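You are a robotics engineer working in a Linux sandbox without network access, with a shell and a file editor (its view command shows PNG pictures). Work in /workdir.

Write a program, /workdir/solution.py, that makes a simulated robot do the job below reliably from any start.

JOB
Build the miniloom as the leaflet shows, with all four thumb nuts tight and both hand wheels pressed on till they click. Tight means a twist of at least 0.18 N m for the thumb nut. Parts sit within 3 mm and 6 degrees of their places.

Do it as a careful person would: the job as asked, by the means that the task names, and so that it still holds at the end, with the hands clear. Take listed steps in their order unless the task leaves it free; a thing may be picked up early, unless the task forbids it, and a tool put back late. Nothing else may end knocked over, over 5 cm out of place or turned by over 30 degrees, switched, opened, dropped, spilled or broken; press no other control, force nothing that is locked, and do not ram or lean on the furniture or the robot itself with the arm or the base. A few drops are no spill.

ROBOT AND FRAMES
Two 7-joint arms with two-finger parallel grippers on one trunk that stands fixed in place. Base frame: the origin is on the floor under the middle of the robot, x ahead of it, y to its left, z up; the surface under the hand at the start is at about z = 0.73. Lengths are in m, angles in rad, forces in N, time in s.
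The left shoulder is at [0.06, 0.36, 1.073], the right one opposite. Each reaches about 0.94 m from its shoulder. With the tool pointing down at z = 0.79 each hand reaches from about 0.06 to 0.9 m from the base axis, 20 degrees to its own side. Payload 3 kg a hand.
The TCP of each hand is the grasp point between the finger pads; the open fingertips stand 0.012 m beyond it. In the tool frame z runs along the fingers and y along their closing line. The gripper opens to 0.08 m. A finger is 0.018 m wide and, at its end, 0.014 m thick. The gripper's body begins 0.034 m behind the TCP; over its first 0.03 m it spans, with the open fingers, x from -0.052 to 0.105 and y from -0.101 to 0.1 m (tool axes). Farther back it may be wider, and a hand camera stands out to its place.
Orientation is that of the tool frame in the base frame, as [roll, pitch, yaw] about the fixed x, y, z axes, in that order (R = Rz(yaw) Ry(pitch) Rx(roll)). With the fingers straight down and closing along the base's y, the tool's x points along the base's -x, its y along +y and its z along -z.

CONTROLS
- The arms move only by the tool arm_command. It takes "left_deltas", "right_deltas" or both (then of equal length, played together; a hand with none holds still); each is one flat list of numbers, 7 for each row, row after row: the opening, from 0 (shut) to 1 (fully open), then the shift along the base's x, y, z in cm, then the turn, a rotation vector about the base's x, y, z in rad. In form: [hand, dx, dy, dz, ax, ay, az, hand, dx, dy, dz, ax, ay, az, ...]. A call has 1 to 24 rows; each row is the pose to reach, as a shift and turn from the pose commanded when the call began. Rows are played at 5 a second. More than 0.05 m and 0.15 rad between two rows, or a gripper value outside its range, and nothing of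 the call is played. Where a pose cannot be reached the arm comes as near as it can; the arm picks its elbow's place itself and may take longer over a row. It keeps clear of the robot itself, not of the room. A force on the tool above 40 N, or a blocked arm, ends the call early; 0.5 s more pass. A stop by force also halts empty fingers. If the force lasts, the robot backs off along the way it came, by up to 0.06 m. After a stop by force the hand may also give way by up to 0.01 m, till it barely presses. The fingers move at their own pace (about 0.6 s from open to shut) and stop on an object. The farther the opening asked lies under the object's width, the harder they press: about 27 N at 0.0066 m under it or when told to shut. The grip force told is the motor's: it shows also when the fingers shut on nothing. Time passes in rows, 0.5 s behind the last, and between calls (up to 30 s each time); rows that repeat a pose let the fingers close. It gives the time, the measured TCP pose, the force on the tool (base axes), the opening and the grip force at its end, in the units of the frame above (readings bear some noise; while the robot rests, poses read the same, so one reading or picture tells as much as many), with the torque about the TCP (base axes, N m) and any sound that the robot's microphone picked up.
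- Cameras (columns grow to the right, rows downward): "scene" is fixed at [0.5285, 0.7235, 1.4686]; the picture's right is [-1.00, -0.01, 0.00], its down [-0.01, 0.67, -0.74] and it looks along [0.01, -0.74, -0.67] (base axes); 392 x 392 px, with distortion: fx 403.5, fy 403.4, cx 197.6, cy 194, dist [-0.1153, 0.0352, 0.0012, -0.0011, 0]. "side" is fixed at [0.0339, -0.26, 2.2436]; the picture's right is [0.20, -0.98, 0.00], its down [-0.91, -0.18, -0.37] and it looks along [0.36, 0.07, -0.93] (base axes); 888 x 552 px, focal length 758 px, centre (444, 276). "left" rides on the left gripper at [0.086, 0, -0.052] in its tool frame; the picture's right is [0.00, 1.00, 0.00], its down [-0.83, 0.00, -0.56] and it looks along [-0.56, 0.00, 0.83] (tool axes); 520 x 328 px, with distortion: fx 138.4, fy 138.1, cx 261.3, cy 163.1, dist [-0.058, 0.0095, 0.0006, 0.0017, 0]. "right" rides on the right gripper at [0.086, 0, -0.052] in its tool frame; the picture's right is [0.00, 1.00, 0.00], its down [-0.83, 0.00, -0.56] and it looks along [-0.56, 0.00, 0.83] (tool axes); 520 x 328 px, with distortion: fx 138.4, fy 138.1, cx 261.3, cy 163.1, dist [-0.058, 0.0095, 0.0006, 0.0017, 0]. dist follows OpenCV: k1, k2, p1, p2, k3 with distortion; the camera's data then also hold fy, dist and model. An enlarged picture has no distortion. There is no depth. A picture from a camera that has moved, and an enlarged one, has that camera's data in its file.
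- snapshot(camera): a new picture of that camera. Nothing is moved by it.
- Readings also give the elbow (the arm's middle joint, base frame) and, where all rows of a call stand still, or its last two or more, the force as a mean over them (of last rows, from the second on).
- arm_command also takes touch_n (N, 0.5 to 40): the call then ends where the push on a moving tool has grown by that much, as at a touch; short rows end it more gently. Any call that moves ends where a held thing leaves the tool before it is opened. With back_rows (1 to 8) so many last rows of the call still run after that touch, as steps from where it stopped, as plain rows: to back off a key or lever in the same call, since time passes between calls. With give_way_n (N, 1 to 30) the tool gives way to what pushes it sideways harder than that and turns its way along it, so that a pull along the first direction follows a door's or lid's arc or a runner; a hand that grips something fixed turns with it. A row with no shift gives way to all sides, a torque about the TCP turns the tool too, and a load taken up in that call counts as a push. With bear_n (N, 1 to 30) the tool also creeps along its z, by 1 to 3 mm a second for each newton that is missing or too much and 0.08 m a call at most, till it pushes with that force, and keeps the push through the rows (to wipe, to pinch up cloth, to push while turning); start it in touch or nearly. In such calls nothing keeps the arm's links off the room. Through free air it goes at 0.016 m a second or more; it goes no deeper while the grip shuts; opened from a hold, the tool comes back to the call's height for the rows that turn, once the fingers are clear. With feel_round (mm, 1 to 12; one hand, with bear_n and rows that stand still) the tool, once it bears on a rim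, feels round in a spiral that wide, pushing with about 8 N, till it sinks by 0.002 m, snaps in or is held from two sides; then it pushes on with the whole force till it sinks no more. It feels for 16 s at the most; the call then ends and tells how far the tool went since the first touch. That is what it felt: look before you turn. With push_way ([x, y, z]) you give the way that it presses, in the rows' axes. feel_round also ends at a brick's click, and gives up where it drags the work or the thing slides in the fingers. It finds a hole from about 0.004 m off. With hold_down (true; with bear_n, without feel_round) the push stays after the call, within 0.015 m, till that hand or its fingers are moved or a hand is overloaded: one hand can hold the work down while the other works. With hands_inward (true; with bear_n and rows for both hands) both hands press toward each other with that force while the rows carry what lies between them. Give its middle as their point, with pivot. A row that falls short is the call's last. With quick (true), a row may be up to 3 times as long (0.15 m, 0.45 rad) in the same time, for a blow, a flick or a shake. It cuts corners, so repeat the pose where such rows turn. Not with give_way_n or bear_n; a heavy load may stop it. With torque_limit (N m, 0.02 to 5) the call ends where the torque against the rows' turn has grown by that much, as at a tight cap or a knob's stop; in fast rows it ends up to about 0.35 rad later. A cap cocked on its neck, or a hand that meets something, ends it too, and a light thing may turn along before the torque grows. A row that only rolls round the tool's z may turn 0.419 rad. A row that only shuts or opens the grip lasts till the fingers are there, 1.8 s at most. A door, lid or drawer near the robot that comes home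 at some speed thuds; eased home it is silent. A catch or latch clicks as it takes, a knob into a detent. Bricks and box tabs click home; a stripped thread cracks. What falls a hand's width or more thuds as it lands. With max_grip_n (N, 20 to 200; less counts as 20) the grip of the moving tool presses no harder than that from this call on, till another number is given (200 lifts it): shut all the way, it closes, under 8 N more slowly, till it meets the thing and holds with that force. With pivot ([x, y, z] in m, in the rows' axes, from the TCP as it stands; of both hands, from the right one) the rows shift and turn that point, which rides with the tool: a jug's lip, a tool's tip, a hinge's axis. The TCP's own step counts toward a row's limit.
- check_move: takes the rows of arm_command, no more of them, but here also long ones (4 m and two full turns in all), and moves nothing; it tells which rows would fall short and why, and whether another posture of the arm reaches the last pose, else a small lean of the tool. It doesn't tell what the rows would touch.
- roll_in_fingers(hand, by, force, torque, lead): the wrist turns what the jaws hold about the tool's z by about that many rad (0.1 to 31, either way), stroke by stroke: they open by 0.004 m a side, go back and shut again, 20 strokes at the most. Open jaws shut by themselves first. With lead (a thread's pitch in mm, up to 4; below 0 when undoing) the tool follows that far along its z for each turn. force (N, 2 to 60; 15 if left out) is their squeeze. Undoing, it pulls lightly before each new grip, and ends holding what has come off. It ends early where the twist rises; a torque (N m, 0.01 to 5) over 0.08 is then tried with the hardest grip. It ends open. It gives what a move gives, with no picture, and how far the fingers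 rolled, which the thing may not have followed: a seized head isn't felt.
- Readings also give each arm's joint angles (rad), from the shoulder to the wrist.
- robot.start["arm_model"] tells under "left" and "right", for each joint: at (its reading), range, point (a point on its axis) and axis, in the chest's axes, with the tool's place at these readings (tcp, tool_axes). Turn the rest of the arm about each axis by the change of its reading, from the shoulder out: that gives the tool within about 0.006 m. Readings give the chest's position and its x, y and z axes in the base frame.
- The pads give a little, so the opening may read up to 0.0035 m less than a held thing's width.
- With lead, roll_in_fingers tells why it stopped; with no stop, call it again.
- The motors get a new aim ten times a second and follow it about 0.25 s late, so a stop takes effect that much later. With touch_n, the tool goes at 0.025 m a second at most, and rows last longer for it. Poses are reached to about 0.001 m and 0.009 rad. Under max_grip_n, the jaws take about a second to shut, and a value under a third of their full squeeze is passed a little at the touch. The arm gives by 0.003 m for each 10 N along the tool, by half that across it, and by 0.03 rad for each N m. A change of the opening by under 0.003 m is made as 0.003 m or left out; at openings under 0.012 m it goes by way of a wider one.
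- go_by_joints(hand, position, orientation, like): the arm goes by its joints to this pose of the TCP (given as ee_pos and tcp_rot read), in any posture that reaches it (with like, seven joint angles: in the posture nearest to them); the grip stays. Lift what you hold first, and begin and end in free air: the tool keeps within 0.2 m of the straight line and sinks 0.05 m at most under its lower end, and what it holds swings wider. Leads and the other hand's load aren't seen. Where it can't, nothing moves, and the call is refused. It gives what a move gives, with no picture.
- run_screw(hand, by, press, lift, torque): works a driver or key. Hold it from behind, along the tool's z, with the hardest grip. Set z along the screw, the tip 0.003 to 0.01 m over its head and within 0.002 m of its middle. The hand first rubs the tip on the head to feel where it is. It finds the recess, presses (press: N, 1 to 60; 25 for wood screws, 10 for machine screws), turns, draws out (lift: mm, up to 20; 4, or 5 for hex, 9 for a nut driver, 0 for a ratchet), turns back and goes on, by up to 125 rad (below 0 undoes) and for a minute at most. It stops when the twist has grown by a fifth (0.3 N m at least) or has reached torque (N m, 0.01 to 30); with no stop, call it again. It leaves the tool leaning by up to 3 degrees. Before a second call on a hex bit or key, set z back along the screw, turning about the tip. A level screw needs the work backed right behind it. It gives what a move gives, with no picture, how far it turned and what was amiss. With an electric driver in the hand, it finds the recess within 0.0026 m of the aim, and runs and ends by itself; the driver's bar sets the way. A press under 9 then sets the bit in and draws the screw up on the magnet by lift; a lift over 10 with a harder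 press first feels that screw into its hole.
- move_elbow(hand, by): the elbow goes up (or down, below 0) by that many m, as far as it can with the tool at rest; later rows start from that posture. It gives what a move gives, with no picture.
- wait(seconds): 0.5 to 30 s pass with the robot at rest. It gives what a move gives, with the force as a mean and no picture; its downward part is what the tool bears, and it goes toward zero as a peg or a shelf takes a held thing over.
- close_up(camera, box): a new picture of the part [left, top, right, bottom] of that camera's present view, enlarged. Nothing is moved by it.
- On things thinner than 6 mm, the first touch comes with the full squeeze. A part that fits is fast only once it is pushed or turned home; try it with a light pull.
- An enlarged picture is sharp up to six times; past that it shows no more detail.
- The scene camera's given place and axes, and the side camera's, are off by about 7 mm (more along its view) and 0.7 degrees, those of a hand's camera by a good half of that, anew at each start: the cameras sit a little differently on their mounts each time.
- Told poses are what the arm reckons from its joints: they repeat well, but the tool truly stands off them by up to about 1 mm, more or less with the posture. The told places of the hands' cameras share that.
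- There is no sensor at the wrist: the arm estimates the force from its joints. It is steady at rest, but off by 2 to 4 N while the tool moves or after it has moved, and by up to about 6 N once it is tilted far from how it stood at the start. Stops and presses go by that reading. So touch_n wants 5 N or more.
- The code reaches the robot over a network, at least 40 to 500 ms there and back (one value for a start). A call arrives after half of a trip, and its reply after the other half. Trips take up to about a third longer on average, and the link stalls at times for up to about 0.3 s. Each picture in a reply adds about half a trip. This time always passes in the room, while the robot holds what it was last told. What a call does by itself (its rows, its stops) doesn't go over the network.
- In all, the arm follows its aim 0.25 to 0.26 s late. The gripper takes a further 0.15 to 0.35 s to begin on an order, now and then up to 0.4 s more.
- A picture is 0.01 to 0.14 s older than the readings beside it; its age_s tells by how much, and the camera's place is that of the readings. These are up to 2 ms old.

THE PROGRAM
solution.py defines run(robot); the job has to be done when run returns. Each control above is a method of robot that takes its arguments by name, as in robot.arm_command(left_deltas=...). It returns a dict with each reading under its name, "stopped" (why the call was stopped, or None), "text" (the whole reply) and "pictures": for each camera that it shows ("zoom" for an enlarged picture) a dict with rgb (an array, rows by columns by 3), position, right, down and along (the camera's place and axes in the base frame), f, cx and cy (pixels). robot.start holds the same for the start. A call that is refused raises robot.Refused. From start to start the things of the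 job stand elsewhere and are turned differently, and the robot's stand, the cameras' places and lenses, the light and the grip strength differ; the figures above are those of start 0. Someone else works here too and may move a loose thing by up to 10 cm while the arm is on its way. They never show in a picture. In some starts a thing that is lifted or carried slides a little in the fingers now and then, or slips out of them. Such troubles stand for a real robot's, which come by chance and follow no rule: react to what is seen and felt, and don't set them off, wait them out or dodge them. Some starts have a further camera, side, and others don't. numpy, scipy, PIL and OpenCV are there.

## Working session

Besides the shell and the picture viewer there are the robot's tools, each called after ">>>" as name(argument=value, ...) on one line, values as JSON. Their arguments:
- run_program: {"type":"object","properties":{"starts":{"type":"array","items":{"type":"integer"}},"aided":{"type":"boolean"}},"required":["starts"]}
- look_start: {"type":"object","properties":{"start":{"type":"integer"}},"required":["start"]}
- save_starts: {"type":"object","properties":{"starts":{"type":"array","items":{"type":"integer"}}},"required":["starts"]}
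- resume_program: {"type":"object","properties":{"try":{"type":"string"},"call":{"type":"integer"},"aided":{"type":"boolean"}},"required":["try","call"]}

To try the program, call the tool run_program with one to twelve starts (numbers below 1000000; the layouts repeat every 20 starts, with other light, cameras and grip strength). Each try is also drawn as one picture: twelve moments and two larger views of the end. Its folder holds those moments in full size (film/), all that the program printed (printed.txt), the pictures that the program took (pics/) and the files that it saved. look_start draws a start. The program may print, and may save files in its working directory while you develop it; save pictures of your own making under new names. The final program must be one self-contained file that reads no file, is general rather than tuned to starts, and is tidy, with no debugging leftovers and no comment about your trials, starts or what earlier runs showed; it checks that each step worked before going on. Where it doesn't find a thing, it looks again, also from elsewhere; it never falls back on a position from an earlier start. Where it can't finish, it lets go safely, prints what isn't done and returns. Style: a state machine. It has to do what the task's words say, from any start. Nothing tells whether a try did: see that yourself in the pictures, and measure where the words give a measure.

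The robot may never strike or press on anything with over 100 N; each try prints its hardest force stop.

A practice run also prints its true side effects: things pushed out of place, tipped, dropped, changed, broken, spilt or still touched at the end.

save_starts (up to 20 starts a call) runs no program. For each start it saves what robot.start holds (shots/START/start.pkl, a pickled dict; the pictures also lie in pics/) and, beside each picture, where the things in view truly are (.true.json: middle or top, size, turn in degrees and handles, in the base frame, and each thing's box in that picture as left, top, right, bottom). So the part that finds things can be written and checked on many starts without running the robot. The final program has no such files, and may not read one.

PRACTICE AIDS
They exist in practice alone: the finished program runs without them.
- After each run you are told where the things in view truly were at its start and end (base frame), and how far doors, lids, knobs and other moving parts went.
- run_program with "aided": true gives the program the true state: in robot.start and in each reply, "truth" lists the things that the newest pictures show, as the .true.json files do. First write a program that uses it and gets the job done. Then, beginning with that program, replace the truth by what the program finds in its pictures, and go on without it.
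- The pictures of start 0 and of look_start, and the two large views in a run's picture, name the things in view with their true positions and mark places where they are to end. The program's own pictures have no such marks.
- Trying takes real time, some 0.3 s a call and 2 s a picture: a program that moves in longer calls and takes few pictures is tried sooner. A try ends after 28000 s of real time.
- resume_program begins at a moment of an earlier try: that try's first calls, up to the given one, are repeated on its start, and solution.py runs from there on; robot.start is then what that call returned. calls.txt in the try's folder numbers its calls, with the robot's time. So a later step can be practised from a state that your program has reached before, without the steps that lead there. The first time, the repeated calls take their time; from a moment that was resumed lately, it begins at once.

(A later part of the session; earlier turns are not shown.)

```bash
cd /workdir && cat src/h_build.py
```

```text
# ---------------------------------------------------------------- the job, as a state machine

AHEAD = (120, 0, 400, 176)
BROAD = (10, 0, 510, 315)
WIDE = (50, 0, 470, 270)
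ALONG = (130, 0, 390, 260)
TOUCH, FIRM_PUSH = 8, 31
TIGHT, THREAD_PITCH, STROKE = 0.21, 1.0, 2.4
FASTENED, ON_STUDS = ('nut', 'wheel'), ('keeper', 'rail')
LEEWAY = {'nut': 9.5, 'wheel': 4, 'heddle': 5.5}
FOOT_PAST_BLOCKS, UNSEEN_SLIDE = 40, 3.5
MOST_MISHAPS, MOST_PLANS = 25, 200
MISRECKONINGS = (ArithmeticError, AttributeError, LookupError, TypeError, ValueError)


class Mishap(Exception):
    """A step did not work; the machine recovers and plans anew."""


class Builder:
    """Each state is a method that returns the next state, or None at the end."""

    def __init__(self, robot):
        self.robot = robot
        self.arms = {hand: Arm(robot, hand) for hand in SIDES}
        self.arm = self.bench = self.planner = self.job = None
        self.held, self.taken_at, self.braced = None, None, False
        self.leads, self.guesses, self.doubted, self.examined = [], [], [], []
        self.views, self.entries, self.flaws = [], [], []
        self.mishaps = self.plans = self.searches = self.sweeps = self.setbacks = self.attempts = 0
        self.height = self.proofs = 0

    def run(self):
        state = self.find_plate
        while state:
            state = self.step(state)

    def step(self, state):
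        try:
            return state()
        except (Mishap, self.robot.Refused) + MISRECKONINGS as mishap:
            print(f'{state.__name__}: {mishap}')
            self.mishaps += 1
            if state == self.finish:
                return None
            return self.recover if self.mishaps < MOST_MISHAPS else self.finish

    # -- helpers

    def route(self, arm, start, goal, held=None):
        part = None if held is None else self.job.part
        load = [] if held is None else [carry(held, part.shape.skin)]
        return Relief(self.bench.bodies(part)).route(arm.hand, start, goal, load)

    def travel(self, arm, goal, held=None):
        corners = self.route(arm, arm.pose, goal, held) if self.bench else [goal, goal]
        if corners is None:
            raise Mishap('no way leads there')
        self.follow(arm, corners, 0.045 if held is None else 0.03)

    def follow(self, arm, corners, stride):
        arm.raise_elbow()
        self.go(arm, *corners[:-1], stride=stride)
        arm.straighten()
        if length(corners[-1][:3, 3] - arm.pose[:3, 3]) > 3 * MM:
            self.go(arm, corners[-1], stride=0.014)

    @staticmethod
    def go(arm, *corners, **options):
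        stopped = arm.move(*corners, **options)
        if stopped:
            raise Mishap(stopped)

    def park(self, arm):
        if length(arm.pose[:3, 3] - PARKED[arm.hand][:3, 3]) > 0.03:
            self.travel(arm, PARKED[arm.hand])

    def take_arm(self, hand):
        self.park(self.arms['left' if hand == 'right' else 'right'])
        self.arm = self.arms[hand]
        return self.arm

    def view_from(self, hand, eye, rotation=DOWN, points=None):
        """A view, of the points or of all that is below, from that place or from as near to it as the arm reaches."""
        def easily_reached(place):
            way = reach_margin(hand, place) > 0.015 and self.route(arm, arm.pose, place)
            return way and way[-2][2, 3] < TABLE_Z + 0.48

        arm, tool = self.take_arm(hand), pose(eye, rotation) @ at(-86, 0, 52)
        ease = SHOULDERS[hand] + 0.45 * X - tool[:3, 3]
        choices = [shifted(tool, share * ease) for share in np.linspace(0, 1, 30)]
        self.travel(arm, next(filter(easily_reached, choices), choices[-1]))
        return arm.look(AHEAD if points is None else arm.window(points))

    def look_round(self, centre):
        """Views of a place on the table from four sides, well clear of the wall."""
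        hand, views = 'left' if centre[1] > 0 else 'right', []
        below = np.array([centre[0], max(centre[1], self.bench.low[1] + 0.17), TABLE_Z])
        for yaw in (0.9, 0.1, -0.8, -1.9):
            swing = turn(Z * yaw * SIDES[hand]) @ turn(Y * -0.15)
            views.append(self.view_from(hand, below + swing @ (-0.07, 0, 0.33), swing @ DOWN))
        return views

    def look_all_over(self, shift):
        views = []
        for row, y in enumerate((0.42, 0.2, -0.03, -0.27, -0.5)):
            for x, skew in ((-0.13, -0.04), (0.07, 0.04))[::BOTH[row % 2]]:
                eye = self.bench.origin[:3, 3] + (x, y + skew, 0.34) + shift
                views.append(self.view_from('left' if y > 0 else 'right', eye))
        return views

    def scene(self, views, *without):
        return Scene(views, self.bench.table, self.bench.bodies(*without))

    def lose(self, part, *frames):
        """Strikes a part off the bench, to be looked for round its last known pose and at the other poses."""
        for parts in (self.bench.loose, self.bench.fitted):
            if part in parts:
                parts.remove(part)
        self.leads.append(part.centre)
        self.guesses += [(part.kind, frame) for frame in frames or [part.frame]]

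    def goal(self, short=0.0):
        """The tool pose that holds the part so many mm short of its place."""
        target = self.job.target
        frame = target.frame if target.seat is None else self.bench.plate.frame @ target.seat
        return shifted(frame, way_out(self.job.kind, frame) * short * MM) @ inverse(self.held)

    def outward(self):
        return unit(self.goal(1)[:3, 3] - self.goal()[:3, 3])

    def shortfall(self):
        """How many mm the held part is still short of its place."""
        return (self.arm.pose[:3, 3] - self.goal()[:3, 3]) @ self.outward() / MM

    def aside(self):
        """How many mm the held part lies beside the way to its place."""
        return length((self.arm.pose - self.goal(self.shortfall()))[:3, 3]) / MM

    def guided(self):
        """Whether the heddle's foot is past the blocks, where the loom itself keeps the heddle upright."""
        return self.job.kind == 'heddle' and self.job.target.seat is not None and self.shortfall() < FOOT_PAST_BLOCKS

    def measure_part(self, closely):
        """Finds the held part in a new picture, which it returns. A guided heddle is too hidden for that."""
        arm, part = self.arm, self.job.part
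        self.check_grip()
        part.frame = arm.pose @ self.held
        if closely and part.kind not in LONG_GRIPS:
            view = arm.look(arm.window(np.vstack([part.corners + 0.02 * way for way in (X, -X, Y, -Y, -2 * Z)])))
        else:
            view = arm.look(ALONG if closely else WIDE)
        if not self.guided():
            self.held = fit_held(part, self.held, arm.pose, [view], self.bench.fitted).frame
        view.blockers.append((part.shape, arm.pose @ self.held))
        return view

    def measure(self, spread):
        """Finds the held part in a new picture, and the loom in all those taken since it was last touched."""
        self.views.append(self.measure_part(bool(self.views)))
        if not self.measure_loom(self.views, spread):
            raise Mishap('the loom is not where it was')
        if length(turn_of((self.held @ self.job.grasp.tool)[:3, :3])) > 0.26:
            self.give_up_hold(f'the {self.job.kind} has turned too far in the fingers')

    def give_up_hold(self, reason):
        self.setbacks = max(self.setbacks, 1)
        raise Mishap(reason)

    def measure_loom(self, views, spread, guess=None):
        loom = fit_loom(self.bench, views, spread, self.bench.plate.frame if guess is None else guess)
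        if loom.quality > 0.4:
            self.bench.move_plate(loom.frame)
        return loom.quality > 0.4

    def feel_in(self, enough):
        """While the part rests on a rim and still gets on, feels round for the opening."""
        before = np.inf
        while enough < self.shortfall() < before - 2 and self.holding():
            before = self.shortfall()
            self.arm.play([self.arm.pose] * 3, bear_n=TOUCH, feel_round=3, push_way=(-self.outward()).tolist())

    def holding(self):
        return self.arm.holds(self.job.grasp.width, self.job.grasp.rough)

    def check_grip(self):
        if not self.holding():
            raise Mishap(f'the {self.job.kind} is not in the fingers')

    # -- getting to know the table

    def find_plate(self):
        arm = self.take_arm('right')
        for place in ((0.52, -0.06, 1.14), (0.45, -0.2, 1.2), (0.45, 0.1, 1.2)):
            self.travel(arm, pose(place + 0.01 * self.mishaps * Y, DOWN))
            plate = find_base(arm.look(BROAD), [])
            if plate is not None:
                self.bench = Bench(plate)
                return self.calibrate
        raise Mishap('the base plate is not to be seen')

    def calibrate(self):
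        """Looks at the plate with each wrist turned four ways and from two sides, to learn how its camera sits."""
        plate, plates = self.bench.plate.frame, []
        for hand in ('right', 'left'):
            views = []
            for yaw, tilt in ((-1.4, 0), (0, 0.25), (0, -0.3), (0.9, 0)):
                swing = turn(Z * yaw * SIDES[hand]) @ turn(Y * tilt)
                views.append(self.view_from(hand, plate[:3, 3] + swing @ (-0.06, 0, 0.25), swing @ DOWN))
            for side in (-0.12, 0.16):
                eye = plate[:3, 3] + (-0.08, side * SIDES[hand], 0.28)
                views.append(self.view_from(hand, eye, points=carry(plate, 1.15 * SHAPES['base'].corners)))
            starts = [shifted(plate, 0.012 * way) for way in (0 * X, X, -X, Y, -Y)]
            agreement, mount, plate = max((fit_mount(views, start) for start in starts), key=lambda found: found[0])
            if agreement < 0.6:
                raise Mishap('the plate does not look the same from all sides')
            self.arm.mount = mount
            plates.append(plate)
        self.bench = Bench(nudged(plates[0], step_between(*plates) / 2))
        self.planner = Planner(self.bench)
        return self.survey

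    def survey(self):
        """Looks over the whole table, from new places each time."""
        bench = self.bench
        views = self.look_all_over(((0, 0, 0), (0.04, -0.1, -0.03), (-0.03, 0.09, -0.03))[self.sweeps % 3])
        self.sweeps += 1
        if all(body.kind != 'leaflet' or body.centre[1] > bench.high[1] for body in bench.fixed):
            bench.fixed.append(find_leaflet(views, bench.origin))
        for upright in (False, True) if bench.loose or bench.fitted else (True,):
            self.leads += find_parts(bench, views, -np.inf, np.inf, bench.rests, upright)
        return self.plan

    def search(self):
        """Looks round a place for missing parts, however they lie."""
        centre = self.leads[0]
        self.leads = [lead for lead in self.leads if length((lead - centre)[:2]) > 0.05]
        views = self.look_round(centre)
        if length((centre - self.bench.plate.centre)[:2]) < 0.2:
            self.measure_loom(views, 6)
        self.searches += 1
        low, high = centre[:2] - 0.28, centre[:2] + 0.28
        for upright in (False, True):
            leads = find_parts(self.bench, views, low, high, self.guesses + self.bench.rests, upright)
            self.leads += [lead for lead in leads if length((lead - centre)[:2]) > 0.05 and self.searches < 6]
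        return self.plan

    def examine_beam(self):
        """Looks closely at both ends of a beam, to be sure which has the long tip."""
        beam = self.examined[-1]
        hand, eye = 'left' if beam.centre[1] > 0 else 'right', np.r_[beam.centre[:2] - (0.05, 0), TABLE_Z + 0.28]
        views = [self.view_from(hand, eye, points=carry(beam.frame, 1.25 * beam.shape.corners))]
        scene = self.scene(views, beam)
        sighting = scene.locate('beam', beam.frame, 5)
        if sighting.sure > 0.45:
            beam.frame = max((sighting.frame, sighting.frame @ at(0, 0, 0, 180)), key=scene.tip_shows)
        return self.plan

    # -- mishaps

    def recover(self):
        arm, job = self.arm, self.job
        if self.taken_at is not None:
            self.planner.bar(job.hand, self.taken_at)
        if self.held is not None:
            if self.holding():
                return self.withdraw
            job.part.frame, self.held = arm.pose @ self.held, None
            self.lose(job.part, job.source.frame, shifted(job.target.frame, (job.kind == 'nut') * 6.5 * MM * Z))
            arm.grip(min(arm.width + 0.012, (job.grasp.width + 8) * MM))
        self.unbrace()
        for other in self.arms.values():
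            if length(other.pose[:3, 3] - MEETING) < 0.12:
                other.move(other.pose @ at(0, 0, -130), stride=0.02)
        if arm.pose[2, 3] < TABLE_Z + 0.2:
            arm.move(shifted(arm.pose, 0.06 * way_in(arm.pose)), stride=0.015)
        return self.unbend if self.planner else self.find_plate

    def withdraw(self):
        """Backs a held part away to try again; the second time, it is put down to be taken anew."""
        job, arm, bench = self.job, self.arm, self.bench
        self.setbacks += 1
        if self.setbacks > 4:
            return self.let_go
        clear = ENTRIES[job.kind][0] + 10
        if length(arm.pose[:3, 3] - self.goal()[:3, 3]) < clear * MM:
            self.go(arm, shifted(arm.pose, self.outward() * (clear - self.shortfall()) * MM), stride=0.005)
        self.unbrace()
        self.take_arm(job.hand)
        if self.views and not self.measure_loom(self.views, 6):
            self.go(arm, shifted(arm.pose, 0.12 * Z))
            view = self.measure_part(False)
            if not self.measure_loom([view], 8):
                self.measure_loom([view], 8, find_base(view, bench.fixed))
        if self.setbacks > 1:
            self.planner.bar(job.hand, job.target.frame @ job.grasp.tool)
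            for refuge in itertools.islice(self.planner.refuges(job, self.held), 12):
                way = self.route(arm, arm.pose, refuge.frame @ inverse(self.held), self.held)
                if way and arm.can_follow(way):
                    job.target, job.sequel = refuge, None
                    break
        return self.carry

    def let_go(self):
        """Sets the held part down right where the hand is, to be looked for anew."""
        arm, part = self.arm, self.job.part
        arm.move(shifted(arm.pose, (TABLE_Z - arm.pose[2, 3]) * Z), stride=0.005, touch_n=TOUCH)
        arm.grip(arm.width + 0.012)
        part.frame, self.held = arm.pose @ self.held, None
        self.lose(part)
        return self.recover

    def unbend(self):
        """An elbow that has swung out could meet a wall; with the tool upright in free air it comes back."""
        arm = self.arm
        if arm.elbow_out:
            with contextlib.suppress(Mishap):
                self.travel(arm, pose((0.5, 0.5 * arm.pose[1, 3], TABLE_Z + 0.26), DOWN))
        return self.plan

    # -- one transfer

    def plan(self):
        bench, kind = self.bench, self.bench.next_kind()
< truncated lines 327-405 >
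...     arm.move(shifted(tool, 0.06 * up), shifted(tool, 0.025 * up), stride=0.005, touch_n=TOUCH) \
            or arm.move(shifted(tool, 0.021 * up), tool, stride=0.005, touch_n=TOUCH)
        self.taken_at = tool
        if arm.pose[2, 3] - tool[2, 3] > 3 * MM:
            raise Mishap(f'the hand touched something over the {job.kind}')
        centred = (job.kind == 'nut', True, False)
        self.held = shifted(inverse(job.grasp.tool), np.where(centred, 0, carry(inverse(arm.pose), tool[:3, 3])))
        arm.grip(0)
        self.check_grip()
        if job.kind == 'nut' and job.target.seat is not None and job.target.has(job.part):
            self.height, self.attempts, self.proofs = self.shortfall(), 0, 0
            return self.screw
        in_line = length(carry(inverse(job.part.frame), job.target.frame[:3, 3])[1:]) < 8 * MM
        return self.slide if job.kind == 'heddle' and job.part.upright and in_line and job.target.seat is None else self.lift

    def slide(self):
        arm = self.arm
        shift = self.job.target.frame[:3, 3] - self.job.source.frame[:3, 3]
        along = self.job.part.frame[:3, 0]
        end = shifted(arm.pose, along * (along @ shift))
        self.go(arm, shifted(arm.pose, 3 * MM * Z), shifted(end, 3 * MM * Z), end, stride=0.008)
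        return self.release

    def lift(self):
        job, arm = self.job, self.arm
        self.go(arm, shifted(arm.pose, 0.02 * way_out(job.kind, job.part.frame)), stride=0.005)
        self.check_grip()
        return self.carry

    def carry(self):
        job, self.taken_at = self.job, None
        if job.sequel:
            self.travel(self.arm, self.goal(), self.held)
            return self.hand_over
        if job.target.seat is None:
            self.travel(self.arm, self.goal(40), self.held)
            return self.lay_down if job.grasp.rough else self.set_down
        self.entries, self.attempts, self.arm.sounds = list(ENTRIES[job.kind]), 0, ''
        return self.sight

    def hand_over(self):
        """The other hand takes the part in the air; only then does this one let go."""
        giver, taker, sequel = self.arm, self.arms[self.job.sequel.hand], self.job.sequel
        self.measure_part(True)
        self.go(giver, self.goal(), stride=0.01)
        tool = giver.pose @ self.held @ sequel.grasp.tool
        ready = tool @ at(0, 0, -130)
        taker.opening = opening = (sequel.grasp.width + 12) * MM
        self.go(taker, shifted(ready, SIDES[taker.hand] * 0.1 * Y), ready, tool @ at(0, 0, -50))
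        stopped = taker.move(tool, stride=0.005, touch_n=TOUCH)
        if not stopped:
            taker.grip(0)
        if stopped or not taker.holds(sequel.grasp.width):
            taker.grip(opening)
            self.go(taker, ready)
            raise Mishap(f'the other hand could not take the {sequel.kind}')
        giver.grip((self.job.grasp.width + 12) * MM)
        self.job, self.arm, self.held = sequel, taker, inverse(sequel.grasp.tool)
        back = giver.pose @ at(0, 0, -130)
        self.go(giver, back, shifted(back, SIDES[giver.hand] * 0.1 * Y), stride=0.02)
        self.park(giver)
        self.measure_part(True)
        return self.carry

    def sight(self):
        """Hovers beside the seat, so that the part does not hide it."""
        hover = self.goal(self.entries[0] + 22)
        side = hover[:3, 1] * np.sign(hover[:3, 1] @ (self.bench.plate.centre - hover[:3, 3]))
        self.travel(self.arm, shifted(hover, side * 0.04 * (self.job.kind == 'frame')), self.held)
        self.views = []
        self.measure(6)
        return self.brace if self.job.kind == 'wheel' and not self.braced else self.align

    def brace(self):
        """The left hand takes hold of the left side of the loom, opposite the wheel's seat."""
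        left = self.arms['left']
        hold = levelled(self.bench.plate.frame) @ at(np.sign(self.job.target.seat[0, 3]) * 36, 90, 63) @ pose(rotation=DOWN)
        left.opening = 0.034
        self.travel(left, shifted(hold, 0.035 * Z))
        self.braced = True
        self.go(left, hold, stride=0.005, touch_n=TOUCH)
        left.grip(0)
        if not left.holds(16):
            raise Mishap('the left hand has no hold on the loom')
        self.views = []
        return self.align

    def unbrace(self):
        left = self.arms['left']
        if self.braced:
            left.grip(0.034)
            left.move(shifted(left.pose, 0.07 * Z))
            self.braced = False

    def set_down(self):
        self.measure_part(True)
        self.arm.move(self.goal(25), self.goal(-1), stride=0.005, touch_n=TOUCH)
        if self.job.kind in dict(RESTING):
            self.feel_in(4)
        self.check_grip()
        if self.shortfall() > 5 + 5 * self.setbacks:
            raise Mishap(f'something is in the way of the {self.job.kind}')
        return self.release

    def lay_down(self):
        """Lets a roughly held part settle on the table, where it is then looked for anew."""
        job, arm = self.job, self.arm
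        arm.move(self.goal(25), self.goal(), stride=0.005, touch_n=TOUCH)
        arm.grip(job.target.opening(job.grasp))
        job.part.frame, self.held = job.target.frame, None
        self.lose(job.part)
        raise Mishap(f'the {job.kind} had to be laid down')

    def align(self):
        """Hovers just short of the seat until a picture asks for no more than a small correction."""
        hover = self.entries[0] + 5
        for _ in range(3):
            self.go(self.arm, self.goal(hover + 10), self.goal(hover), stride=0.005)
            self.measure(2.5)
            if length(step_between(self.arm.pose, self.goal(hover)) * (1, 1, 1, 0.1, 0.1, 0.1)) < 4 * MM:
                break
        self.arm.move(self.goal(hover - 2.5), stride=0.003, touch_n=TOUCH)
        return self.thread if self.job.kind in ON_STUDS else self.insert

    def thread(self):
        """Stirs the part onto its two studs, at first only so far that it can't jam if one end stays up."""
        arm, part, entry = self.arm, self.job.part, self.entries[0]
        radius = (1.2, 1.2, 1.8, 0.8, 1.5)[self.attempts] * MM
        angles = np.arange(20) * np.pi / 3 + 2.4 * self.attempts
        stir = [nudged(self.goal(short), np.r_[turn(Z * angle) @ X * radius, Z * 0.006 * np.sin(0.7 * angle)])
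                for short, angle in zip(np.linspace(entry + 1, entry - 4, len(angles)), angles)]
        arm.play(stir + [self.goal(entry - 5.5)] * 2, touch_n=1.5 * TOUCH)
        self.measure_part(True)
        part.frame = arm.pose @ self.held
        if part.off(self.goal() @ self.held) > entry - 1.5:
            return self.retry
        arm.move(self.goal(entry - 6), self.goal(-2), stride=0.003, touch_n=TOUCH)
        self.feel_in(3)
        return self.release

    def insert(self):
        """Lowers the part to its next entry or its seat. The heddle is not rubbed on a block, which would topple."""
        arm, kind, entry = self.arm, self.job.kind, self.entries[0]
        depth, leeway = self.entries[1] + 5 if self.entries[1:] else -2, LEEWAY.get(kind, 3)
        arm.move(self.goal(entry + 2), self.goal(depth), stride=0.003, touch_n=TOUCH)
        if kind != 'heddle' or self.guided():
            self.feel_in(max(depth, 0) + leeway)
        leeway += UNSEEN_SLIDE * (kind == 'heddle')
        self.check_grip()
        if self.aside() > 3:
            self.views = []
            self.measure(7)
        self.height = self.shortfall()
        astray = self.aside() > 3.5 + self.attempts / 2 + 2 * (kind == 'heddle')
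        if astray or not -4 - 5 * (kind == 'wheel') < self.height < max(depth, 0) + leeway:
            return self.retry
        if kind == 'nut' and self.height < 2:
            self.give_up_hold('the nut does not take the thread')
        if kind == 'heddle' and self.height < leeway and self.aside() > 1:
            arm.move(self.goal(self.height + 1), self.goal(self.height), stride=MM, touch_n=TOUCH)
        self.entries, self.attempts, self.proofs = self.entries[1:], 0, 0
        return self.align if self.height > leeway else {'nut': self.screw, 'wheel': self.press}.get(kind, self.release)

    def retry(self):
        self.attempts += 1
        if self.attempts > (4 if self.job.kind in ON_STUDS else 3):
            raise Mishap(f'the {self.job.kind} does not go in')
        back = self.entries[0] + 10 - self.shortfall()
        self.go(self.arm, shifted(self.arm.pose, self.outward() * back * MM), stride=0.004)
        self.views = []
        self.measure(5)
        return self.align

    def screw(self):
        """One stroke of the wrist. A nut is tight once it has twice withstood the twist and then held against the hand."""
        arm = self.arm
        if not self.attempts and length(lean_and_yaw(arm.hand, arm.pose)[0]) > 0.04:
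            self.attempts += 1
            arm.grip(0.037)
            return self.regrip
        arm.grip(0)
        withstood = (self.height < 2 or self.attempts > 8) and arm.twist(0.7, swing=0.035, torque_limit=TIGHT)
        angle = min(STROKE - arm.roll, 0.8 if withstood else np.inf)
        arm.twist(angle, 0.8 * MM, 0.06 if withstood else 0.41)
        self.height = max(self.height - THREAD_PITCH * angle / (2 * np.pi), 0.3)
        borne = arm.torque[2]
        arm.grip(0.037)
        self.proofs += bool(withstood) and borne - arm.torque[2] > 0.08
        self.attempts += 1
        if self.proofs < 2 and self.attempts < 24:
            return self.regrip
        if self.proofs < 2:
            self.flaws.append('a thumb nut did not prove tight')
        return self.release

    def regrip(self):
        """Turns the open hand back and sees how far the nut has come."""
        arm, nut = self.arm, self.job.part
        if arm.roll > STROKE - 1.5:
            arm.twist(-STROKE - arm.roll)
        nut.frame = self.goal(self.height) @ self.held
        if self.attempts % 2:
            view = arm.look(arm.window(carry(nut.frame, 2 * nut.shape.corners)))
            found = fit([(nut.shape, ALONE)], nut.frame, [view], [], (0.3, 0.3, 4, 0.1, 0.1, 0.1), (4, 3, 2, 1, 1))
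            if found.quality > 0.5:
                self.height = max(self.height + 0.7 * (found.frame[2, 3] - nut.frame[2, 3]) / MM, 0.3)
        above = self.goal(self.height) @ self.held @ self.job.grasp.tool
        upright = pose(above[:3, 3], turn(Z * lean_and_yaw(arm.hand, arm.pose)[1]) @ DOWN)
        arm.play(between(arm.hand, arm.pose, upright, 0.01, 0.06))
        return self.screw

    def press(self):
        """Pushes the wheel along its axle till it clicks; if it does not, again with the shut fingertips."""
        arm, out = self.arm, self.outward()
        while 'snap' not in arm.sounds and arm.force @ out < FIRM_PUSH + 2 * self.attempts and self.shortfall() > -30:
            if arm.move(shifted(arm.pose, -2 * MM * out), stride=MM):
                break
        arm.move(shifted(arm.pose, out * (arm.force @ out) * 0.45 * MM), stride=0.003)
        if 'snap' in arm.sounds:
            return self.release
        self.attempts += 1
        if self.attempts > 2:
            raise Mishap('the wheel does not click')
        if self.attempts == 1:
            arm.grip(0.055)
            self.go(arm, shifted(self.goal(25), -0.002 * Z), stride=0.008)
            arm.grip(0)
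            arm.move(shifted(self.goal(-10), -0.002 * Z), stride=0.003, touch_n=TOUCH)
        return self.press

    def release(self):
        job, arm, out = self.job, self.arm, self.outward()
        job.part.frame, self.held = job.target.frame, None
        if job.target.seat is not None:
            self.bench.seat(job.part, job.target.seat)
        arm.grip(job.target.opening(job.grasp))
        arm.move(shifted(arm.pose, 0.015 * out), shifted(arm.pose, 0.015 * out + 0.055 * Z), stride=0.012)
        self.unbrace()
        return self.centre if job.kind == 'heddle' and job.target.seat is not None else self.check

    def centre(self):
        """The heddle has play along its length. If it clearly lies off the middle, it is taken once more and shifted."""
        def ends_show(far):
            frame, others = shifted(heddle.frame, far * MM * along), self.bench.bodies(heddle)
            return fit([(heddle.shape, ALONE)], frame, views, others, (1, 1, 0.3, 0.01, 0.01, 0.3), (1.2, 1, 1)).weakest

        job, arm, views = self.job, self.arm, [self.arm.look(WIDE)]
        self.measure_loom(views, 6)
        heddle, along = job.part, job.part.frame[:3, 0]
        far = max((-3, -2, 2, 3), key=ends_show)
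        if ends_show(far) > max(0.35, *map(ends_show, (-1, 0, 1))) + 0.15:
            off = far * MM * along
            tool = shifted(heddle.frame @ job.grasp.tool, off)
            if not arm.move(shifted(tool, 0.03 * Z), tool, stride=0.005, touch_n=TOUCH):
                arm.grip(0)
                arm.move(shifted(arm.pose, MM * Z), shifted(arm.pose, MM * Z - 0.55 * off), stride=MM)
                arm.grip(job.target.opening(job.grasp))
            arm.move(shifted(tool, 0.07 * Z), stride=0.012)
        return self.check

    def check(self):
        """Sees that the part is where it was put, if need be from more sides; with the heddle, the blocks too.
        Nuts and wheels have shown it by holding."""
        def in_place(part):
            sighting = self.scene(views, part).locate(part.kind, part.frame, 3)
            return sighting.fit.quality > 0.62 and part.off(sighting.frame) < (2.8 if fitted else 4)

        job, views = self.job, [self.arm.look(WIDE)]
        fitted, unsure = job.part.seat is not None, [job.part]
        if fitted:
            self.measure_loom(views, 6)
            unsure = [] if job.kind in FASTENED else self.bench.fitted[-3:] if job.kind == 'heddle' else unsure
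        unsure = [part for part in unsure if not in_place(part)]
        if fitted and unsure:
            views = self.look_round(job.part.centre)
            self.measure_loom(views, 6)
        for part in [part for part in unsure if not in_place(part)]:
            print(f'check: the {part.kind} is not where it was put')
            self.lose(part)
        if job.kind == 'heddle' and job.part in self.bench.fitted and self.bench.free_seats('block'):
            self.bench.unseat(job.part)
        return self.unbend

    def finish(self):
        """Sets down whatever is still held, takes the hands away and tells what is not done."""
        with contextlib.suppress(Mishap, self.robot.Refused):
            if self.held is not None:
                self.let_go()
            self.unbrace()
        for arm in self.arms.values():
            with contextlib.suppress(Mishap, self.robot.Refused):
                self.park(arm)
        missing = [kind for kind in SEATS for _ in (self.bench.free_seats(kind) if self.bench else SEATS[kind])]
        undone = self.flaws + (['not fitted: ' + ', '.join(missing)] if missing else [])
        print('; '.join(undone) or 'The miniloom is built.')
        return None


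def run(robot):
    Builder(robot).run()
```

```bash
cd /workdir && cat src/e_bench.py; sed -n 200,474p src/f_plan.py; cat dev.py
```

```text
# ---------------------------------------------------------------- what stands where

class Body:
    """A thing of a known kind at a known pose. It unpacks as (shape, frame)."""

    def __init__(self, kind, frame, seat=None):
        self.kind, self.shape, self.frame, self.seat = kind, SHAPES[kind], frame, seat

    def __iter__(self):
        return iter((self.shape, self.frame))

    @property
    def centre(self):
        return self.frame[:3, 3]

    @property
    def upright(self):
        return self.frame[2, 2] > 0.998

    @property
    def corners(self):
        return carry(self.frame, self.shape.corners)

    @property
    def skin(self):
        return carry(self.frame, self.shape.skin)

    def off(self, frame):
        """How many mm its ends lie from where they would in that pose."""
        ends = self.shape.corners * X
        return length(carry(frame, ends) - carry(self.frame, ends)).max() / MM


def overlaps(body, others):
    points = body.skin[::3]
    return any(length(other.centre - body.centre) < 5 * MM or length(other.centre - body.centre) < 0.45
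               and other.shape.holds(carry(inverse(other.frame), points), 3.5 * MM).any() for other in others)


class Bench:
    """All that is known of the table: the plate, what stays put, and the loose and the fitted parts."""

    def __init__(self, plate):
        self.plate = Body('base', plate)
        self.origin = pose(plate[:3, 3])
        self.fixed = [Body(kind, self.origin @ place) for kind, place in RESTS + SURROUNDINGS]
        self.rests = [(kind, self.origin @ place) for kind, place in RESTING]
        self.loose, self.fitted = [], []
        self.table = Body('table', self.origin @ at(0, 0, -PLATE))
        self.low, self.high = self.table.corners.min(0)[:2], self.table.corners.max(0)[:2]

    def bodies(self, *without):
        return [body for body in [self.plate] + self.fixed + self.fitted + self.loose if body not in without]

    def move_plate(self, frame):
        self.plate.frame = frame
        for part in self.fitted:
            part.frame = frame @ part.seat

    def seat(self, part, seat):
        part.seat = seat
        self.loose.remove(part)
        self.fitted.append(part)
        self.move_plate(levelled(self.plate.frame))

    def unseat(self, part):
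        part.seat = None
        self.fitted.remove(part)
        self.loose.append(part)

    def free_seats(self, kind):
        taken = [part.seat[:3, 3] for part in self.fitted if part.kind == kind]
        return [seat for seat in SEATS[kind] if all(length(seat[:3, 3] - place) > 0.03 for place in taken)]

    def next_kind(self):
        return next((kind for kind in SEATS if self.free_seats(kind)), None)

    def unfound(self, kind):
        return len(self.free_seats(kind)) - sum(part.kind == kind for part in self.loose)

    def when_due(self, kind):
        """The bodies that can't be moved aside when it is this kind's turn."""
        earlier = itertools.takewhile(lambda other: other != kind, SEATS)
        return [self.plate] + self.fixed + self.fitted + [
            Body(other, self.plate.frame @ seat) for other in earlier for seat in self.free_seats(other)]

    def over_plate(self, point):
        return (np.abs(carry(inverse(self.plate.frame), point)[:2]) < (0.13, 0.11)).all()


class Relief:
    """A height map of some bodies, for finding free ground and the height to travel at."""

    CELL = 5 * MM
    CORNER, SIZE = np.array([-0.1, -1.2]), (300, 480)

    def __init__(self, bodies):
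        points = np.vstack([body.skin for body in bodies])
        heights = np.full(self.SIZE, TABLE_Z)
        np.maximum.at(heights, self.cells(points), points[:, 2])
        self.heights = ndimage.grey_closing(heights, 4)
        self.padded = np.maximum(ndimage.maximum_filter(heights, 9), TABLE_Z + 0.045)

    def cells(self, points):
        cells = np.clip(np.round((points[..., :2] - self.CORNER) / self.CELL), 0, np.subtract(self.SIZE, 1))
        return cells[..., 0].astype(int), cells[..., 1].astype(int)

    def room(self, floor):
        """For each cell: how far the ground round it is level at that height."""
        return ndimage.distance_transform_edt(np.abs(self.heights - floor) < 2.5 * MM) * self.CELL

    def route(self, hand, start, goal, load=()):
        """The corners of a way up, across and down that clears everything, or None.
        `load` holds the points of what the hand carries, in the tool's frame."""
        points = np.vstack([PALM.skin, fingers(30).skin, fingers(80).skin, *load])
        routes = []
        for pulls in itertools.product((0, 0.5, 1), repeat=2):
            turns = [shifted(end, X * pull * (np.clip(end[0, 3], 0.45, 0.5) - end[0, 3]))
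                     for end, pull in zip((start, goal), pulls)]
            flat = [start] + [corner for corner, pull in zip(turns, pulls) if pull] + [goal]
            height = max(self.height_for(step, points) for step in [start] + through(hand, flat, 0.025))
            corners = [eased(hand, shifted(corner, Z * max(height - corner[2, 3], 0))) for corner in flat]
            least = min(reach_margin(hand, start), reach_margin(hand, goal), 0) - 0.003
            if all(reach_margin(hand, step) > least for step in through(hand, corners, 0.025)[1:]):
                routes.append((height + 0.01 * sum(pulls), corners + [goal]))
                if height < TABLE_Z + 0.25:
                    break
        return min(routes, key=lambda route: route[0])[1] if routes else None

    def height_for(self, tool, points):
        points = carry(tool, points)
        return tool[2, 3] + (self.padded[self.cells(points)] - points[:, 2]).max() + 0.025
        tilted = self.seat is not None and (abs(tool[2, 1]) > 0.05 or self.kind == 'nut' and abs(tool[2, 0]) > 0.05)
        bracing = self.seat is not None and self.kind == 'wheel' and hand == 'left'
        if margin < 0 or tilted or bracing or carry(tool, PALM.corners)[:, 2].min() < TABLE_Z + 2 * PALM_ROOM \
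                or carry(tool, fingers(grasp.width + 5).corners)[:, 2].min() < TABLE_Z + 0.5 * MM:
            return np.inf
        bent = np.clip(1 - wrist_margin(hand, tool) / 0.1, 0, 1.5)
        return max(1 - margin / 0.03, bent) + 0.5 * length(tool[:3, 3] - SHOULDERS[hand])

    def cost(self, hand, grasp):
        strain = self.strain(hand, grasp)
        gap = self.gaps(grasp).min() if strain < np.inf else -1
        return strain + 1 - gap / AMPLE_ROOM if gap >= 0 else np.inf

    def takes(self, holds, limit):
        return any(grasp.cost + self.cost(hand, grasp) < limit for grasp in holds if grasp.cost < limit for hand in SIDES)

    def usable(self, limit):
        return self.takes(grasps(self.kind) + pinches(self.kind), limit)

    def has(self, part):
        """Whether the part is all but here already."""
        return part.upright and length(part.centre - self.frame[:3, 3]) < 0.01

    def opening(self, grasp):
        return (grasp.width + 5) * MM + max(self.gaps(grasp).min(), 0)


class Transfer:
    """One pick and place. With a `sequel`, the place is in the air, where the other hand takes over."""

    def __init__(self, hand, grasp, source, target, cost, sequel=None):
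        self.hand, self.grasp, self.source, self.target, self.cost = hand, grasp, source, target, cost
        self.part, self.kind, self.sequel = source.part, source.kind, sequel


class Planner:
    """Chooses the next transfer: a part to its seat, or something that must be moved first."""

    def __init__(self, bench):
        self.bench, self.barred = bench, []

    def bar(self, hand, tool):
        """Notes a tool pose that has not worked out."""
        self.barred.append((hand, tool))

    def is_barred(self, hand, tool):
        return any(hand == other and length(step_between(bad, tool) / ([0.008] * 3 + [0.1] * 3)) < 1
                   for other, bad in self.barred)

    def source(self, part, bodies=None):
        return Site(part.kind, part.frame, self.bench.bodies(part) if bodies is None else bodies, part)

    def sources(self, part, frame=None):
        """The part where it lies, or at that pose. A wheel that lies flat may be taken as if turned any way round."""
        frame, others = part.frame if frame is None else frame, self.bench.bodies(part)
        rolls = range(0, 360, 20) if part.kind == 'wheel' and not Body('wheel', frame).upright else (0,)
        return [Site(part.kind, frame @ pose(rotation=turn(X * np.radians(roll))), others, part) for roll in rolls]

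    def seats(self, kind, seats=None):
        bench = self.bench
        bodies = bench.when_due(kind) + [part for part in bench.loose if part.kind != kind == bench.next_kind()]
        return [Site(kind, bench.plate.frame @ seat @ twist, bodies, seat=seat @ twist)
                for seat in seats or bench.free_seats(kind) for twist in likenesses(kind)]

    def cheapest(self, sites, hand, grasp):
        rated = [(site.cost(hand, grasp), site) for site in sites if not self.is_barred(hand, site.frame @ grasp.tool)]
        return min(rated, key=lambda pair: pair[0], default=(np.inf, None))

    def best(self, sources, targets, limit, holds=None):
        """The cheapest transfer by one hand, under the limit, from any of the sources to any of the targets."""
        chosen = None
        for grasp, hand in itertools.product(holds or grasps(sources[0].kind), SIDES):
            cost, ends = grasp.cost, []
            for sites in (sources, targets):
                extra, site = self.cheapest(sites if cost < limit else (), hand, grasp)
                cost, ends = cost + extra, ends + [site]
            if cost < limit:
                chosen, limit = Transfer(hand, grasp, *ends, cost), cost
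        return chosen

    def by_both_hands(self, sources, targets):
        """A transfer in which one hand takes the part as it lies and the other puts it in its place."""
        def options(sites, holds):
            rated = [(*self.cheapest(sites, hand, grasp), hand, grasp) for grasp in holds for hand in SIDES]
            return [(cost + grasp.cost, site, hand, grasp) for cost, site, hand, grasp in rated if cost < np.inf]

        kind = sources[0].kind
        picks = options(sources, grasps(kind) + pinches(kind))
        pairs = sorted(itertools.product(picks, options(targets, grasps(kind)) if picks else ()),
                       key=lambda pair: pair[0][0] + pair[1][0])
        for (cost, source, giver, first), (more, target, taker, second) in pairs:
            frame = meeting({giver: first, taker: second}) if giver != taker and can_share(first, second) else None
            if frame is not None and not self.is_barred(giver, frame @ first.tool):
                air = Site(kind, frame, [], source.part)
                return Transfer(giver, first, source, air, cost + more, Transfer(taker, second, air, target, more))
        return None

    def refuges(self, job, held):
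        """Places to put down the part that the job has in hand, the likeliest first."""
        frames = [[job.source.frame]] if job.source.bodies and (job.kind != 'nut' or job.sequel) else []
        frames += self.free_rests(job.part) + (self.spots(job.part) if job.kind != 'heddle' else [])
        actual = copy.copy(job.grasp)
        actual.tool = pose(inverse(held)[:3, 3] * X + job.grasp.tool[:3, 3] * (Y + Z), held[:3, :3].T)
        for grasp, alike in itertools.product((actual, job.grasp), frames[:60]):
            sites = [Site(job.kind, frame, self.bench.bodies(job.part)) for frame in alike]
            cost, site = self.cheapest(sites, job.hand, grasp)
            if cost < np.inf and (job.kind == 'wheel' or wrist_margin(job.hand, site.frame @ grasp.tool) > 0.05):
                yield site

    def free_rests(self, part):
        return [[frame @ twist for twist in likenesses(kind)] for kind, frame in self.bench.rests
                if kind == part.kind and not overlaps(Body(kind, frame), self.bench.bodies(part))]

    def spots(self, part):
        """Free places for a part, the likeliest first; each is a list of poses that differ only in their turn.
        The heddle is slid along in its rest, or stood in it anew."""
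        if part.kind != 'heddle':
            return [] if part.kind in ('frame', 'wheel') else self.free_ground(part, np.eye(4))
        rest = next(frame for kind, frame in self.bench.rests if kind == 'heddle')
        if not part.upright or length((part.frame - rest)[1:3, 3]) > 5 * MM:
            return [[shifted(frame, offset * X) for frame in alike]
                    for alike in self.free_rests(part) for offset in (0, 0.035)]
        along = part.frame[:3, 0] * np.sign(part.frame[0, 0]) * (1, 1, 0)
        slides = [rest[0, 3] + offset - part.centre[0] for offset in (0.035, -0.035, 0.08, -0.08)]
        return [[shifted(part.frame, along * slide)] for slide in slides if abs(slide) > 0.02]

    def free_ground(self, part, lie):
        """Spots for a part that is turned by `lie`; either way round, it covers the same ground."""
        bench, corners = self.bench, carry(lie, part.shape.corners)
        lie = shifted(lie, -(corners.min(0) + corners.max(0)) / 2)
        relief, rated, skin = Relief(bench.bodies(part)), [], carry(lie, part.shape.skin)
        grid = np.dstack(np.meshgrid(*map(np.arange, bench.low, bench.high - (0.2, 0), (0.01, 0.01)))).reshape(-1, 2)
        for floor, yaw in itertools.product((TABLE_Z, bench.plate.centre[2]), (0, 90)):
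            points = grid[:, None] + carry(at(0, 0, 0, yaw), skin[::len(skin) // 120 + 1])[:, :2]
            room = np.minimum(relief.room(floor)[relief.cells(points)].min(1), 0.06)
            edge = np.minimum(points - bench.low, bench.high - points).min((1, 2))
            cost = length(grid - part.centre[:2]) + length(grid - bench.plate.centre[:2]) \
                - 10 * room - 5 * np.minimum(edge, 0.05) + 20 * (floor - TABLE_Z)
            rated += [(cost[i], np.r_[grid[i], floor - skin[:, 2].min()], yaw)
                      for i in np.flatnonzero((room > 0.014) & (edge > 0.015))]
        chosen = []
        for _, place, yaw in sorted(rated, key=lambda spot: spot[0]):
            if all(length(place - other) > 0.045 or yaw != turned for other, turned in chosen):
                chosen.append((place, yaw))
        return [[pose(place) @ at(0, 0, 0, yaw + half) @ lie for half in (0, 180)] for place, yaw in chosen]

    def ways_out(self, part):
        """Transfers that take a part anyhow and lay it down in the open, as flat as it can."""
        source, kind = self.source(part), part.kind
        for heading in headings(kind, part.frame):
            holds = [grasp for grasp in rough_grasps(kind, part.frame, heading) if source.takes([grasp], FEASIBLE)]
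            lies = [pose(rotation=turn(Y * tilt)) @ inverse(heading) @ part.frame for tilt in np.arange(-1, 1, 0.02)]
            lie = min(lies, key=lambda tilted: ((part.shape.skin.mean(0) - part.shape.corners) @ tilted[2, :3]).max())
            for frames in self.free_ground(part, lie)[:80] if holds else ():
                sites = [Site(kind, frame, source.bodies) for frame in frames]
                plain = rough_grasps(kind, frames[0], headings(kind, frames[0])[0])[:6]
                transfer = sites[0].takes(plain, FEASIBLE) and self.best([source], sites, FEASIBLE, holds)
                if transfer:
                    yield transfer

    def fish_out(self, part):
        """One of those transfers; if it can be, to a spot from which the part can go on to its seat."""
        seats, first = self.seats(part.kind), None
        for transfer in itertools.islice(self.ways_out(part), 60):
            sources, first = self.sources(part, laid_flat(part.kind, transfer.target.frame)), first or transfer
            if self.best(sources, seats, FEASIBLE) or self.by_both_hands(sources, seats):
                return transfer
        return first

    def set_aside(self, part, limit, suits=lambda body: True):
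        """A transfer to a free place that suits, from which the part can later go to its seat.
        Failing that, one to a place from which the other hand can take it there."""
        source, kind = self.source(part), part.kind
        if not source.usable(limit):
            return None
        present, seats = self.bench.bodies(part), self.seats(kind)
        later = self.bench.when_due(kind) + [other for other in self.bench.loose if other is not part
                                             and list(SEATS).index(other.kind) >= list(SEATS).index(kind)]
        good, relays = [], []
        for frames in self.spots(part):
            sites = [Site(kind, frame, present) for frame in frames]
            final = [site for site in sites if not self.bench.over_plate(site.frame[:3, 3])
                     and suits(Body(kind, site.frame)) and self.best([Site(kind, site.frame, later)], seats, EASY - 1)]
            transfer = self.best([source], final, limit)
            if transfer:
                return transfer
            good, relays = good + final, relays + [sites]
            if len(good) > 8 and not part.upright:
                return self.by_both_hands([source], good)
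        for sites in relays if good else ():
            transfer = self.best([source], sites, limit)
            if transfer and self.best([transfer.target], good[:12], EASY - 1):
                return transfer
        return None

    def make_room(self, sources, targets, limit, depth=1):
        """A transfer that takes a neighbour out of the way of a grasp at one of the sources."""
        def holds(site):
            rough = [] if site.part.upright else rough_grasps(site.kind, site.frame, headings(site.kind, site.frame)[0])
            return [(site, grasp, hand) for grasp in grasps(site.kind) + pinches(site.kind) + rough for hand in SIDES]

        groups = {}
        for source, grasp, hand in itertools.chain(*map(holds, sources)):
            cost = grasp.cost + source.strain(hand, grasp)
            if cost < limit - 1 and not self.is_barred(hand, source.frame @ grasp.tool):
                blockers = tuple(body for body, gap in zip(source.bodies, source.gaps(grasp)) if gap < 0)
                if blockers and all(body in self.bench.loose for body in blockers) and (
                        not targets or any(cost + target.cost(hand, grasp) < limit - 1 for target in targets)):
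                    groups.setdefault((source, blockers), []).append(grasp)
        ordered = sorted(groups, key=lambda key: len(key[1]))[:5]
        for source, blockers in ordered:
            def suits(body):
                site = Site(source.kind, source.frame, [body])
                return any(site.gaps(grasp)[0] >= AMPLE_ROOM / 2 for grasp in groups[source, blockers])

            for blocker in blockers:
                transfer = self.set_aside(blocker, limit, suits)
                if transfer:
                    return transfer
        for blocker in dict.fromkeys(body for _, blockers in ordered for body in blockers) if depth else ():
            transfer = self.make_room([self.source(blocker)], (), limit, depth - 1)
            if transfer:
                return transfer
        return None

    def shut_in(self):
        """The loose parts that lie on the plate, or that the growing loom would put out of the hands' reach."""
        bench = self.bench
        return [part for part in bench.loose if part.kind not in ('frame', 'wheel', 'heddle', bench.next_kind())
                and (bench.over_plate(part.centre) or not self.source(part, bench.when_due(part.kind)).usable(EASY - 1))]

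    def opening_move(self, sources, shut_in):
        """The frame and seat that leave the most of those parts in reach for the moment."""
        choices = []
        for source, seat in itertools.product(sources, self.bench.free_seats('frame')):
            transfer = self.best([source], self.seats('frame', [seat]), FEASIBLE)
            if transfer:
                after = [Body('frame', transfer.target.frame)]
                freed = sum(self.source(part, self.bench.bodies(part, source.part) + after).usable(EASY)
                            for part in shut_in)
                choices.append((transfer.cost - 10 * freed, transfer))
        return min(choices, key=lambda choice: choice[0], default=(0, None))[1]

    def proposals(self, kind):
        """Transfers, or None where there is no such transfer, the most wanted first. Fallen parts go first;
        a block can't go in before the heddle is out of the loom."""
        for part in self.bench.loose:
            if (kind, part.kind) == ('block', 'heddle') and self.bench.over_plate(part.centre):
                rests = [Site('heddle', frame, self.bench.bodies(part)) for frame in sum(self.free_rests(part), [])]
                yield self.best([self.source(part)], rests, FEASIBLE) or self.fish_out(part)
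                return
        due, seats = [part for part in self.bench.loose if part.kind == kind], self.seats(kind)
        for part in due:
            if not part.upright or self.bench.over_plate(part.centre):
                yield self.best(self.sources(part), [seat for seat in seats if seat.has(part)] or seats, FEASIBLE)
                yield self.by_both_hands(self.sources(part), seats)
                yield self.fish_out(part)
        sources, shut_in = [source for part in due for source in self.sources(part)], self.shut_in()
        for part in shut_in:
            yield self.set_aside(part, FEASIBLE if self.bench.fitted or not part.upright else EASY)
            yield None if part.upright or self.source(part).usable(FEASIBLE) else self.fish_out(part)
        if kind == 'frame' and shut_in:
            yield self.opening_move(sources, shut_in)
        for limit in (EASY, FEASIBLE):
            yield self.best(sources, seats, limit)
            for part in due:
                yield self.set_aside(part, limit)
            yield self.make_room(sources, seats, limit)
            yield self.by_both_hands(sources, seats) if limit == FEASIBLE else None
            yield self.make_room(sources, (), limit)
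        yield from (self.fish_out(part) for part in due
                    if kind not in ('frame', 'heddle') and not on_peg(kind, part.frame))

    def next_transfer(self, kind):
        return next(filter(None, self.proposals(kind)), None)
import glob,json,os,sys
for _f in sorted(glob.glob('/workdir/src/*.py')): exec(compile(open(_f).read(),_f,'exec'))
from mont import mont
def pic(f):
    j=json.load(open(f[:-3]+'json')); j['rgb']=cv2.imread(f)[...,::-1].copy(); return j
def ray(v,px):
    d=np.r_[(np.array(px)-v.centre)/v.focal,1]; return v.camera[:3,:3]@d
def hit(v,px,axis,val):
    d=ray(v,px); return v.eye+d*(val-v.eye[axis])/d[axis]
def overlay(v,bodies,s=2,others=()):
    im=cv2.resize(v.rgb[...,::-1].astype(np.uint8),None,fx=s,fy=s,interpolation=cv2.INTER_CUBIC)
    for i,(sh,T) in enumerate(bodies):
        e=Edges(v,sh,T,[b for k,b in enumerate(bodies) if k!=i]+list(others))
        px=v.project(carry(T,sh.points[e.index]))[0]
        for p,o in zip(px,e.outline): cv2.circle(im,tuple(np.int32(((p+.5)*s-.5)*16)),12,(255,0,255) if o else (255,255,0),-1,cv2.LINE_AA,4)
    return im
def ortho(v,origin,u,w,ur,wr,ppm=4,grid=10):
    a=np.arange(ur[0]*ppm,ur[1]*ppm)/ppm; b=np.arange(wr[1]*ppm,wr[0]*ppm,-1)/ppm
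    P=np.array(origin)+MM*(a[None,:,None]*np.array(u)+b[:,None,None]*np.array(w))
    px,ok=v.project(P); im=(sample(v.rgb,px)*ok[...,None])[...,::-1].astype(np.uint8).copy(); o=im.copy()
    for i,x in enumerate(a):
        if x%grid==0: o[:,i]=255; cv2.putText(im,f'{x:.0f}',(i+1,10),0,0.33,(0,255,255),1) if x%(2*grid)==0 else 0
    for i,x in enumerate(b):
        if x%grid==0: o[i]=255; cv2.putText(im,f'{x:.0f}',(1,i-1),0,0.33,(0,255,255),1)
    return cv2.addWeighted(im,0.8,o,0.2,0)
import pickle
Grasp.rough=False
def state(run,call):
    class U(pickle.Unpickler):
        def persistent_load(s,p): return None if p[0]=='robot' else globals()[p[1]] if p[0]=='class' else SHAPES[p[1]] if p[0]=='shape' else np.zeros(p[1],np.float32)
    return U(open(glob.glob(f'/workdir/runs/{run}*/s{call:03d}.pkl')[0],'rb')).load()[0]
def r1(x,n=1): return np.round(np.asarray(x,float),n).tolist()
CAM=pose((.086,0,-.052),np.array([[0,1,0],[-.829,0,-.559],[-.559,0,.829]]).T)
def views_of(run,a,b,B,hands=None):
    d=glob.glob(f'/workdir/runs/{run}*')[0]; out=[]
    if os.path.exists(d+'/looks.pkl'):
        f=open(d+'/looks.pkl','rb'); L=[]
        while f.peek(1): L.append(pickle.load(f))
        J={f:json.load(open(f)) for f in glob.glob(d+'/pics/*.json') if 'true' not in f}
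        for n,meta,mount,tool,width in L:
            if a<n<=b:
                f=min(J,key=lambda f:length(np.subtract(J[f]['position'],meta['position']))+abs(J[f]['cx']-meta['cx'])+abs(J[f].get('age_s',0)-meta.get('age_s',0))+length(np.subtract(J[f]['right'],meta['right'])))
                v=View(pic(f[:-4]+'png'),mount,[(fingers(round(width*1e3)),tool),(PALM_BODY,tool)]); v.n=n; out.append(v)
        return out
    calls=[int(l.split()[0]) for l in open(d+'/calls.txt') if 'close_up' in l or 'snapshot' in l]
    for n,f in zip(calls,sorted(f for f in glob.glob(d+'/pics/*.png') if '/000_' not in f)):
        if a<n<=b:
            v=View(pic(f)); tool=v.told@inverse(CAM); h={'L':'left','R':'right'}[hands[len(out)]]
            v.remount(B.arms[h].mount); v.blockers=[(fingers(80),tool),(PALM_BODY,tool)]; v.n=n; out.append(v)
    return out
KN={'side frame':'frame','keeper strip':'keeper','cross rail':'rail','loom beam':'beam','heddle block':'block','stretcher':'stretcher','small heddle':'heddle','thumb nut':'nut','hand wheel':'wheel'}
def true_body(t):
    k=KN[t['name']]; yaw=t['yaw']+{'frame':90,'keeper':90,'beam':-90,'block':90,'wheel':180}.get(k,0)
    R=turn(Z*np.radians(yaw)); c=SHAPES[k].corners; mid=(c.min(0)+c.max(0))/2
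    b=Body(k,pose(np.array(t['centre'])-R@mid,R)); b.t=t; return b
def looks(run):
    f=open(glob.glob(f'/workdir/runs/{run}*')[0]+'/looks.pkl','rb'); L=[]
    while f.peek(1): L.append(pickle.load(f))
    return L
def truth_of(run,a,b):
    T={(t['name'],tuple(np.round(t['centre'],2))):t for n,m,*_ in looks(run) if a<n<=b for t in m['truth'] or () if t['name'] in KN}
    return [true_body(t) for t in T.values()]
def steps(run):
    return [(int(l.split()[0]),l.split()[3]) for l in open(glob.glob(f'/workdir/runs/{run}*')[0]+'/log.txt') if l[:1].isdigit()]
def spans(run,name):
    S=steps(run); return [(a,b) for (a,n),(b,_) in zip(S,S[1:]) if n==name]
def tile(ims,cols,w,out='pics/a.jpg'):
    ims=[cv2.resize(i,(w,int(w*ims[0].shape[0]/ims[0].shape[1])),interpolation=cv2.INTER_AREA) for i in ims]; ims+=[ims[0]*0]*(-len(ims)%cols)
    cv2.imwrite('/workdir/'+out,np.vstack([np.hstack(ims[i:i+cols]) for i in range(0,len(ims),cols)]))
bgr=lambda v:v.rgb[...,::-1].astype(np.uint8)
```

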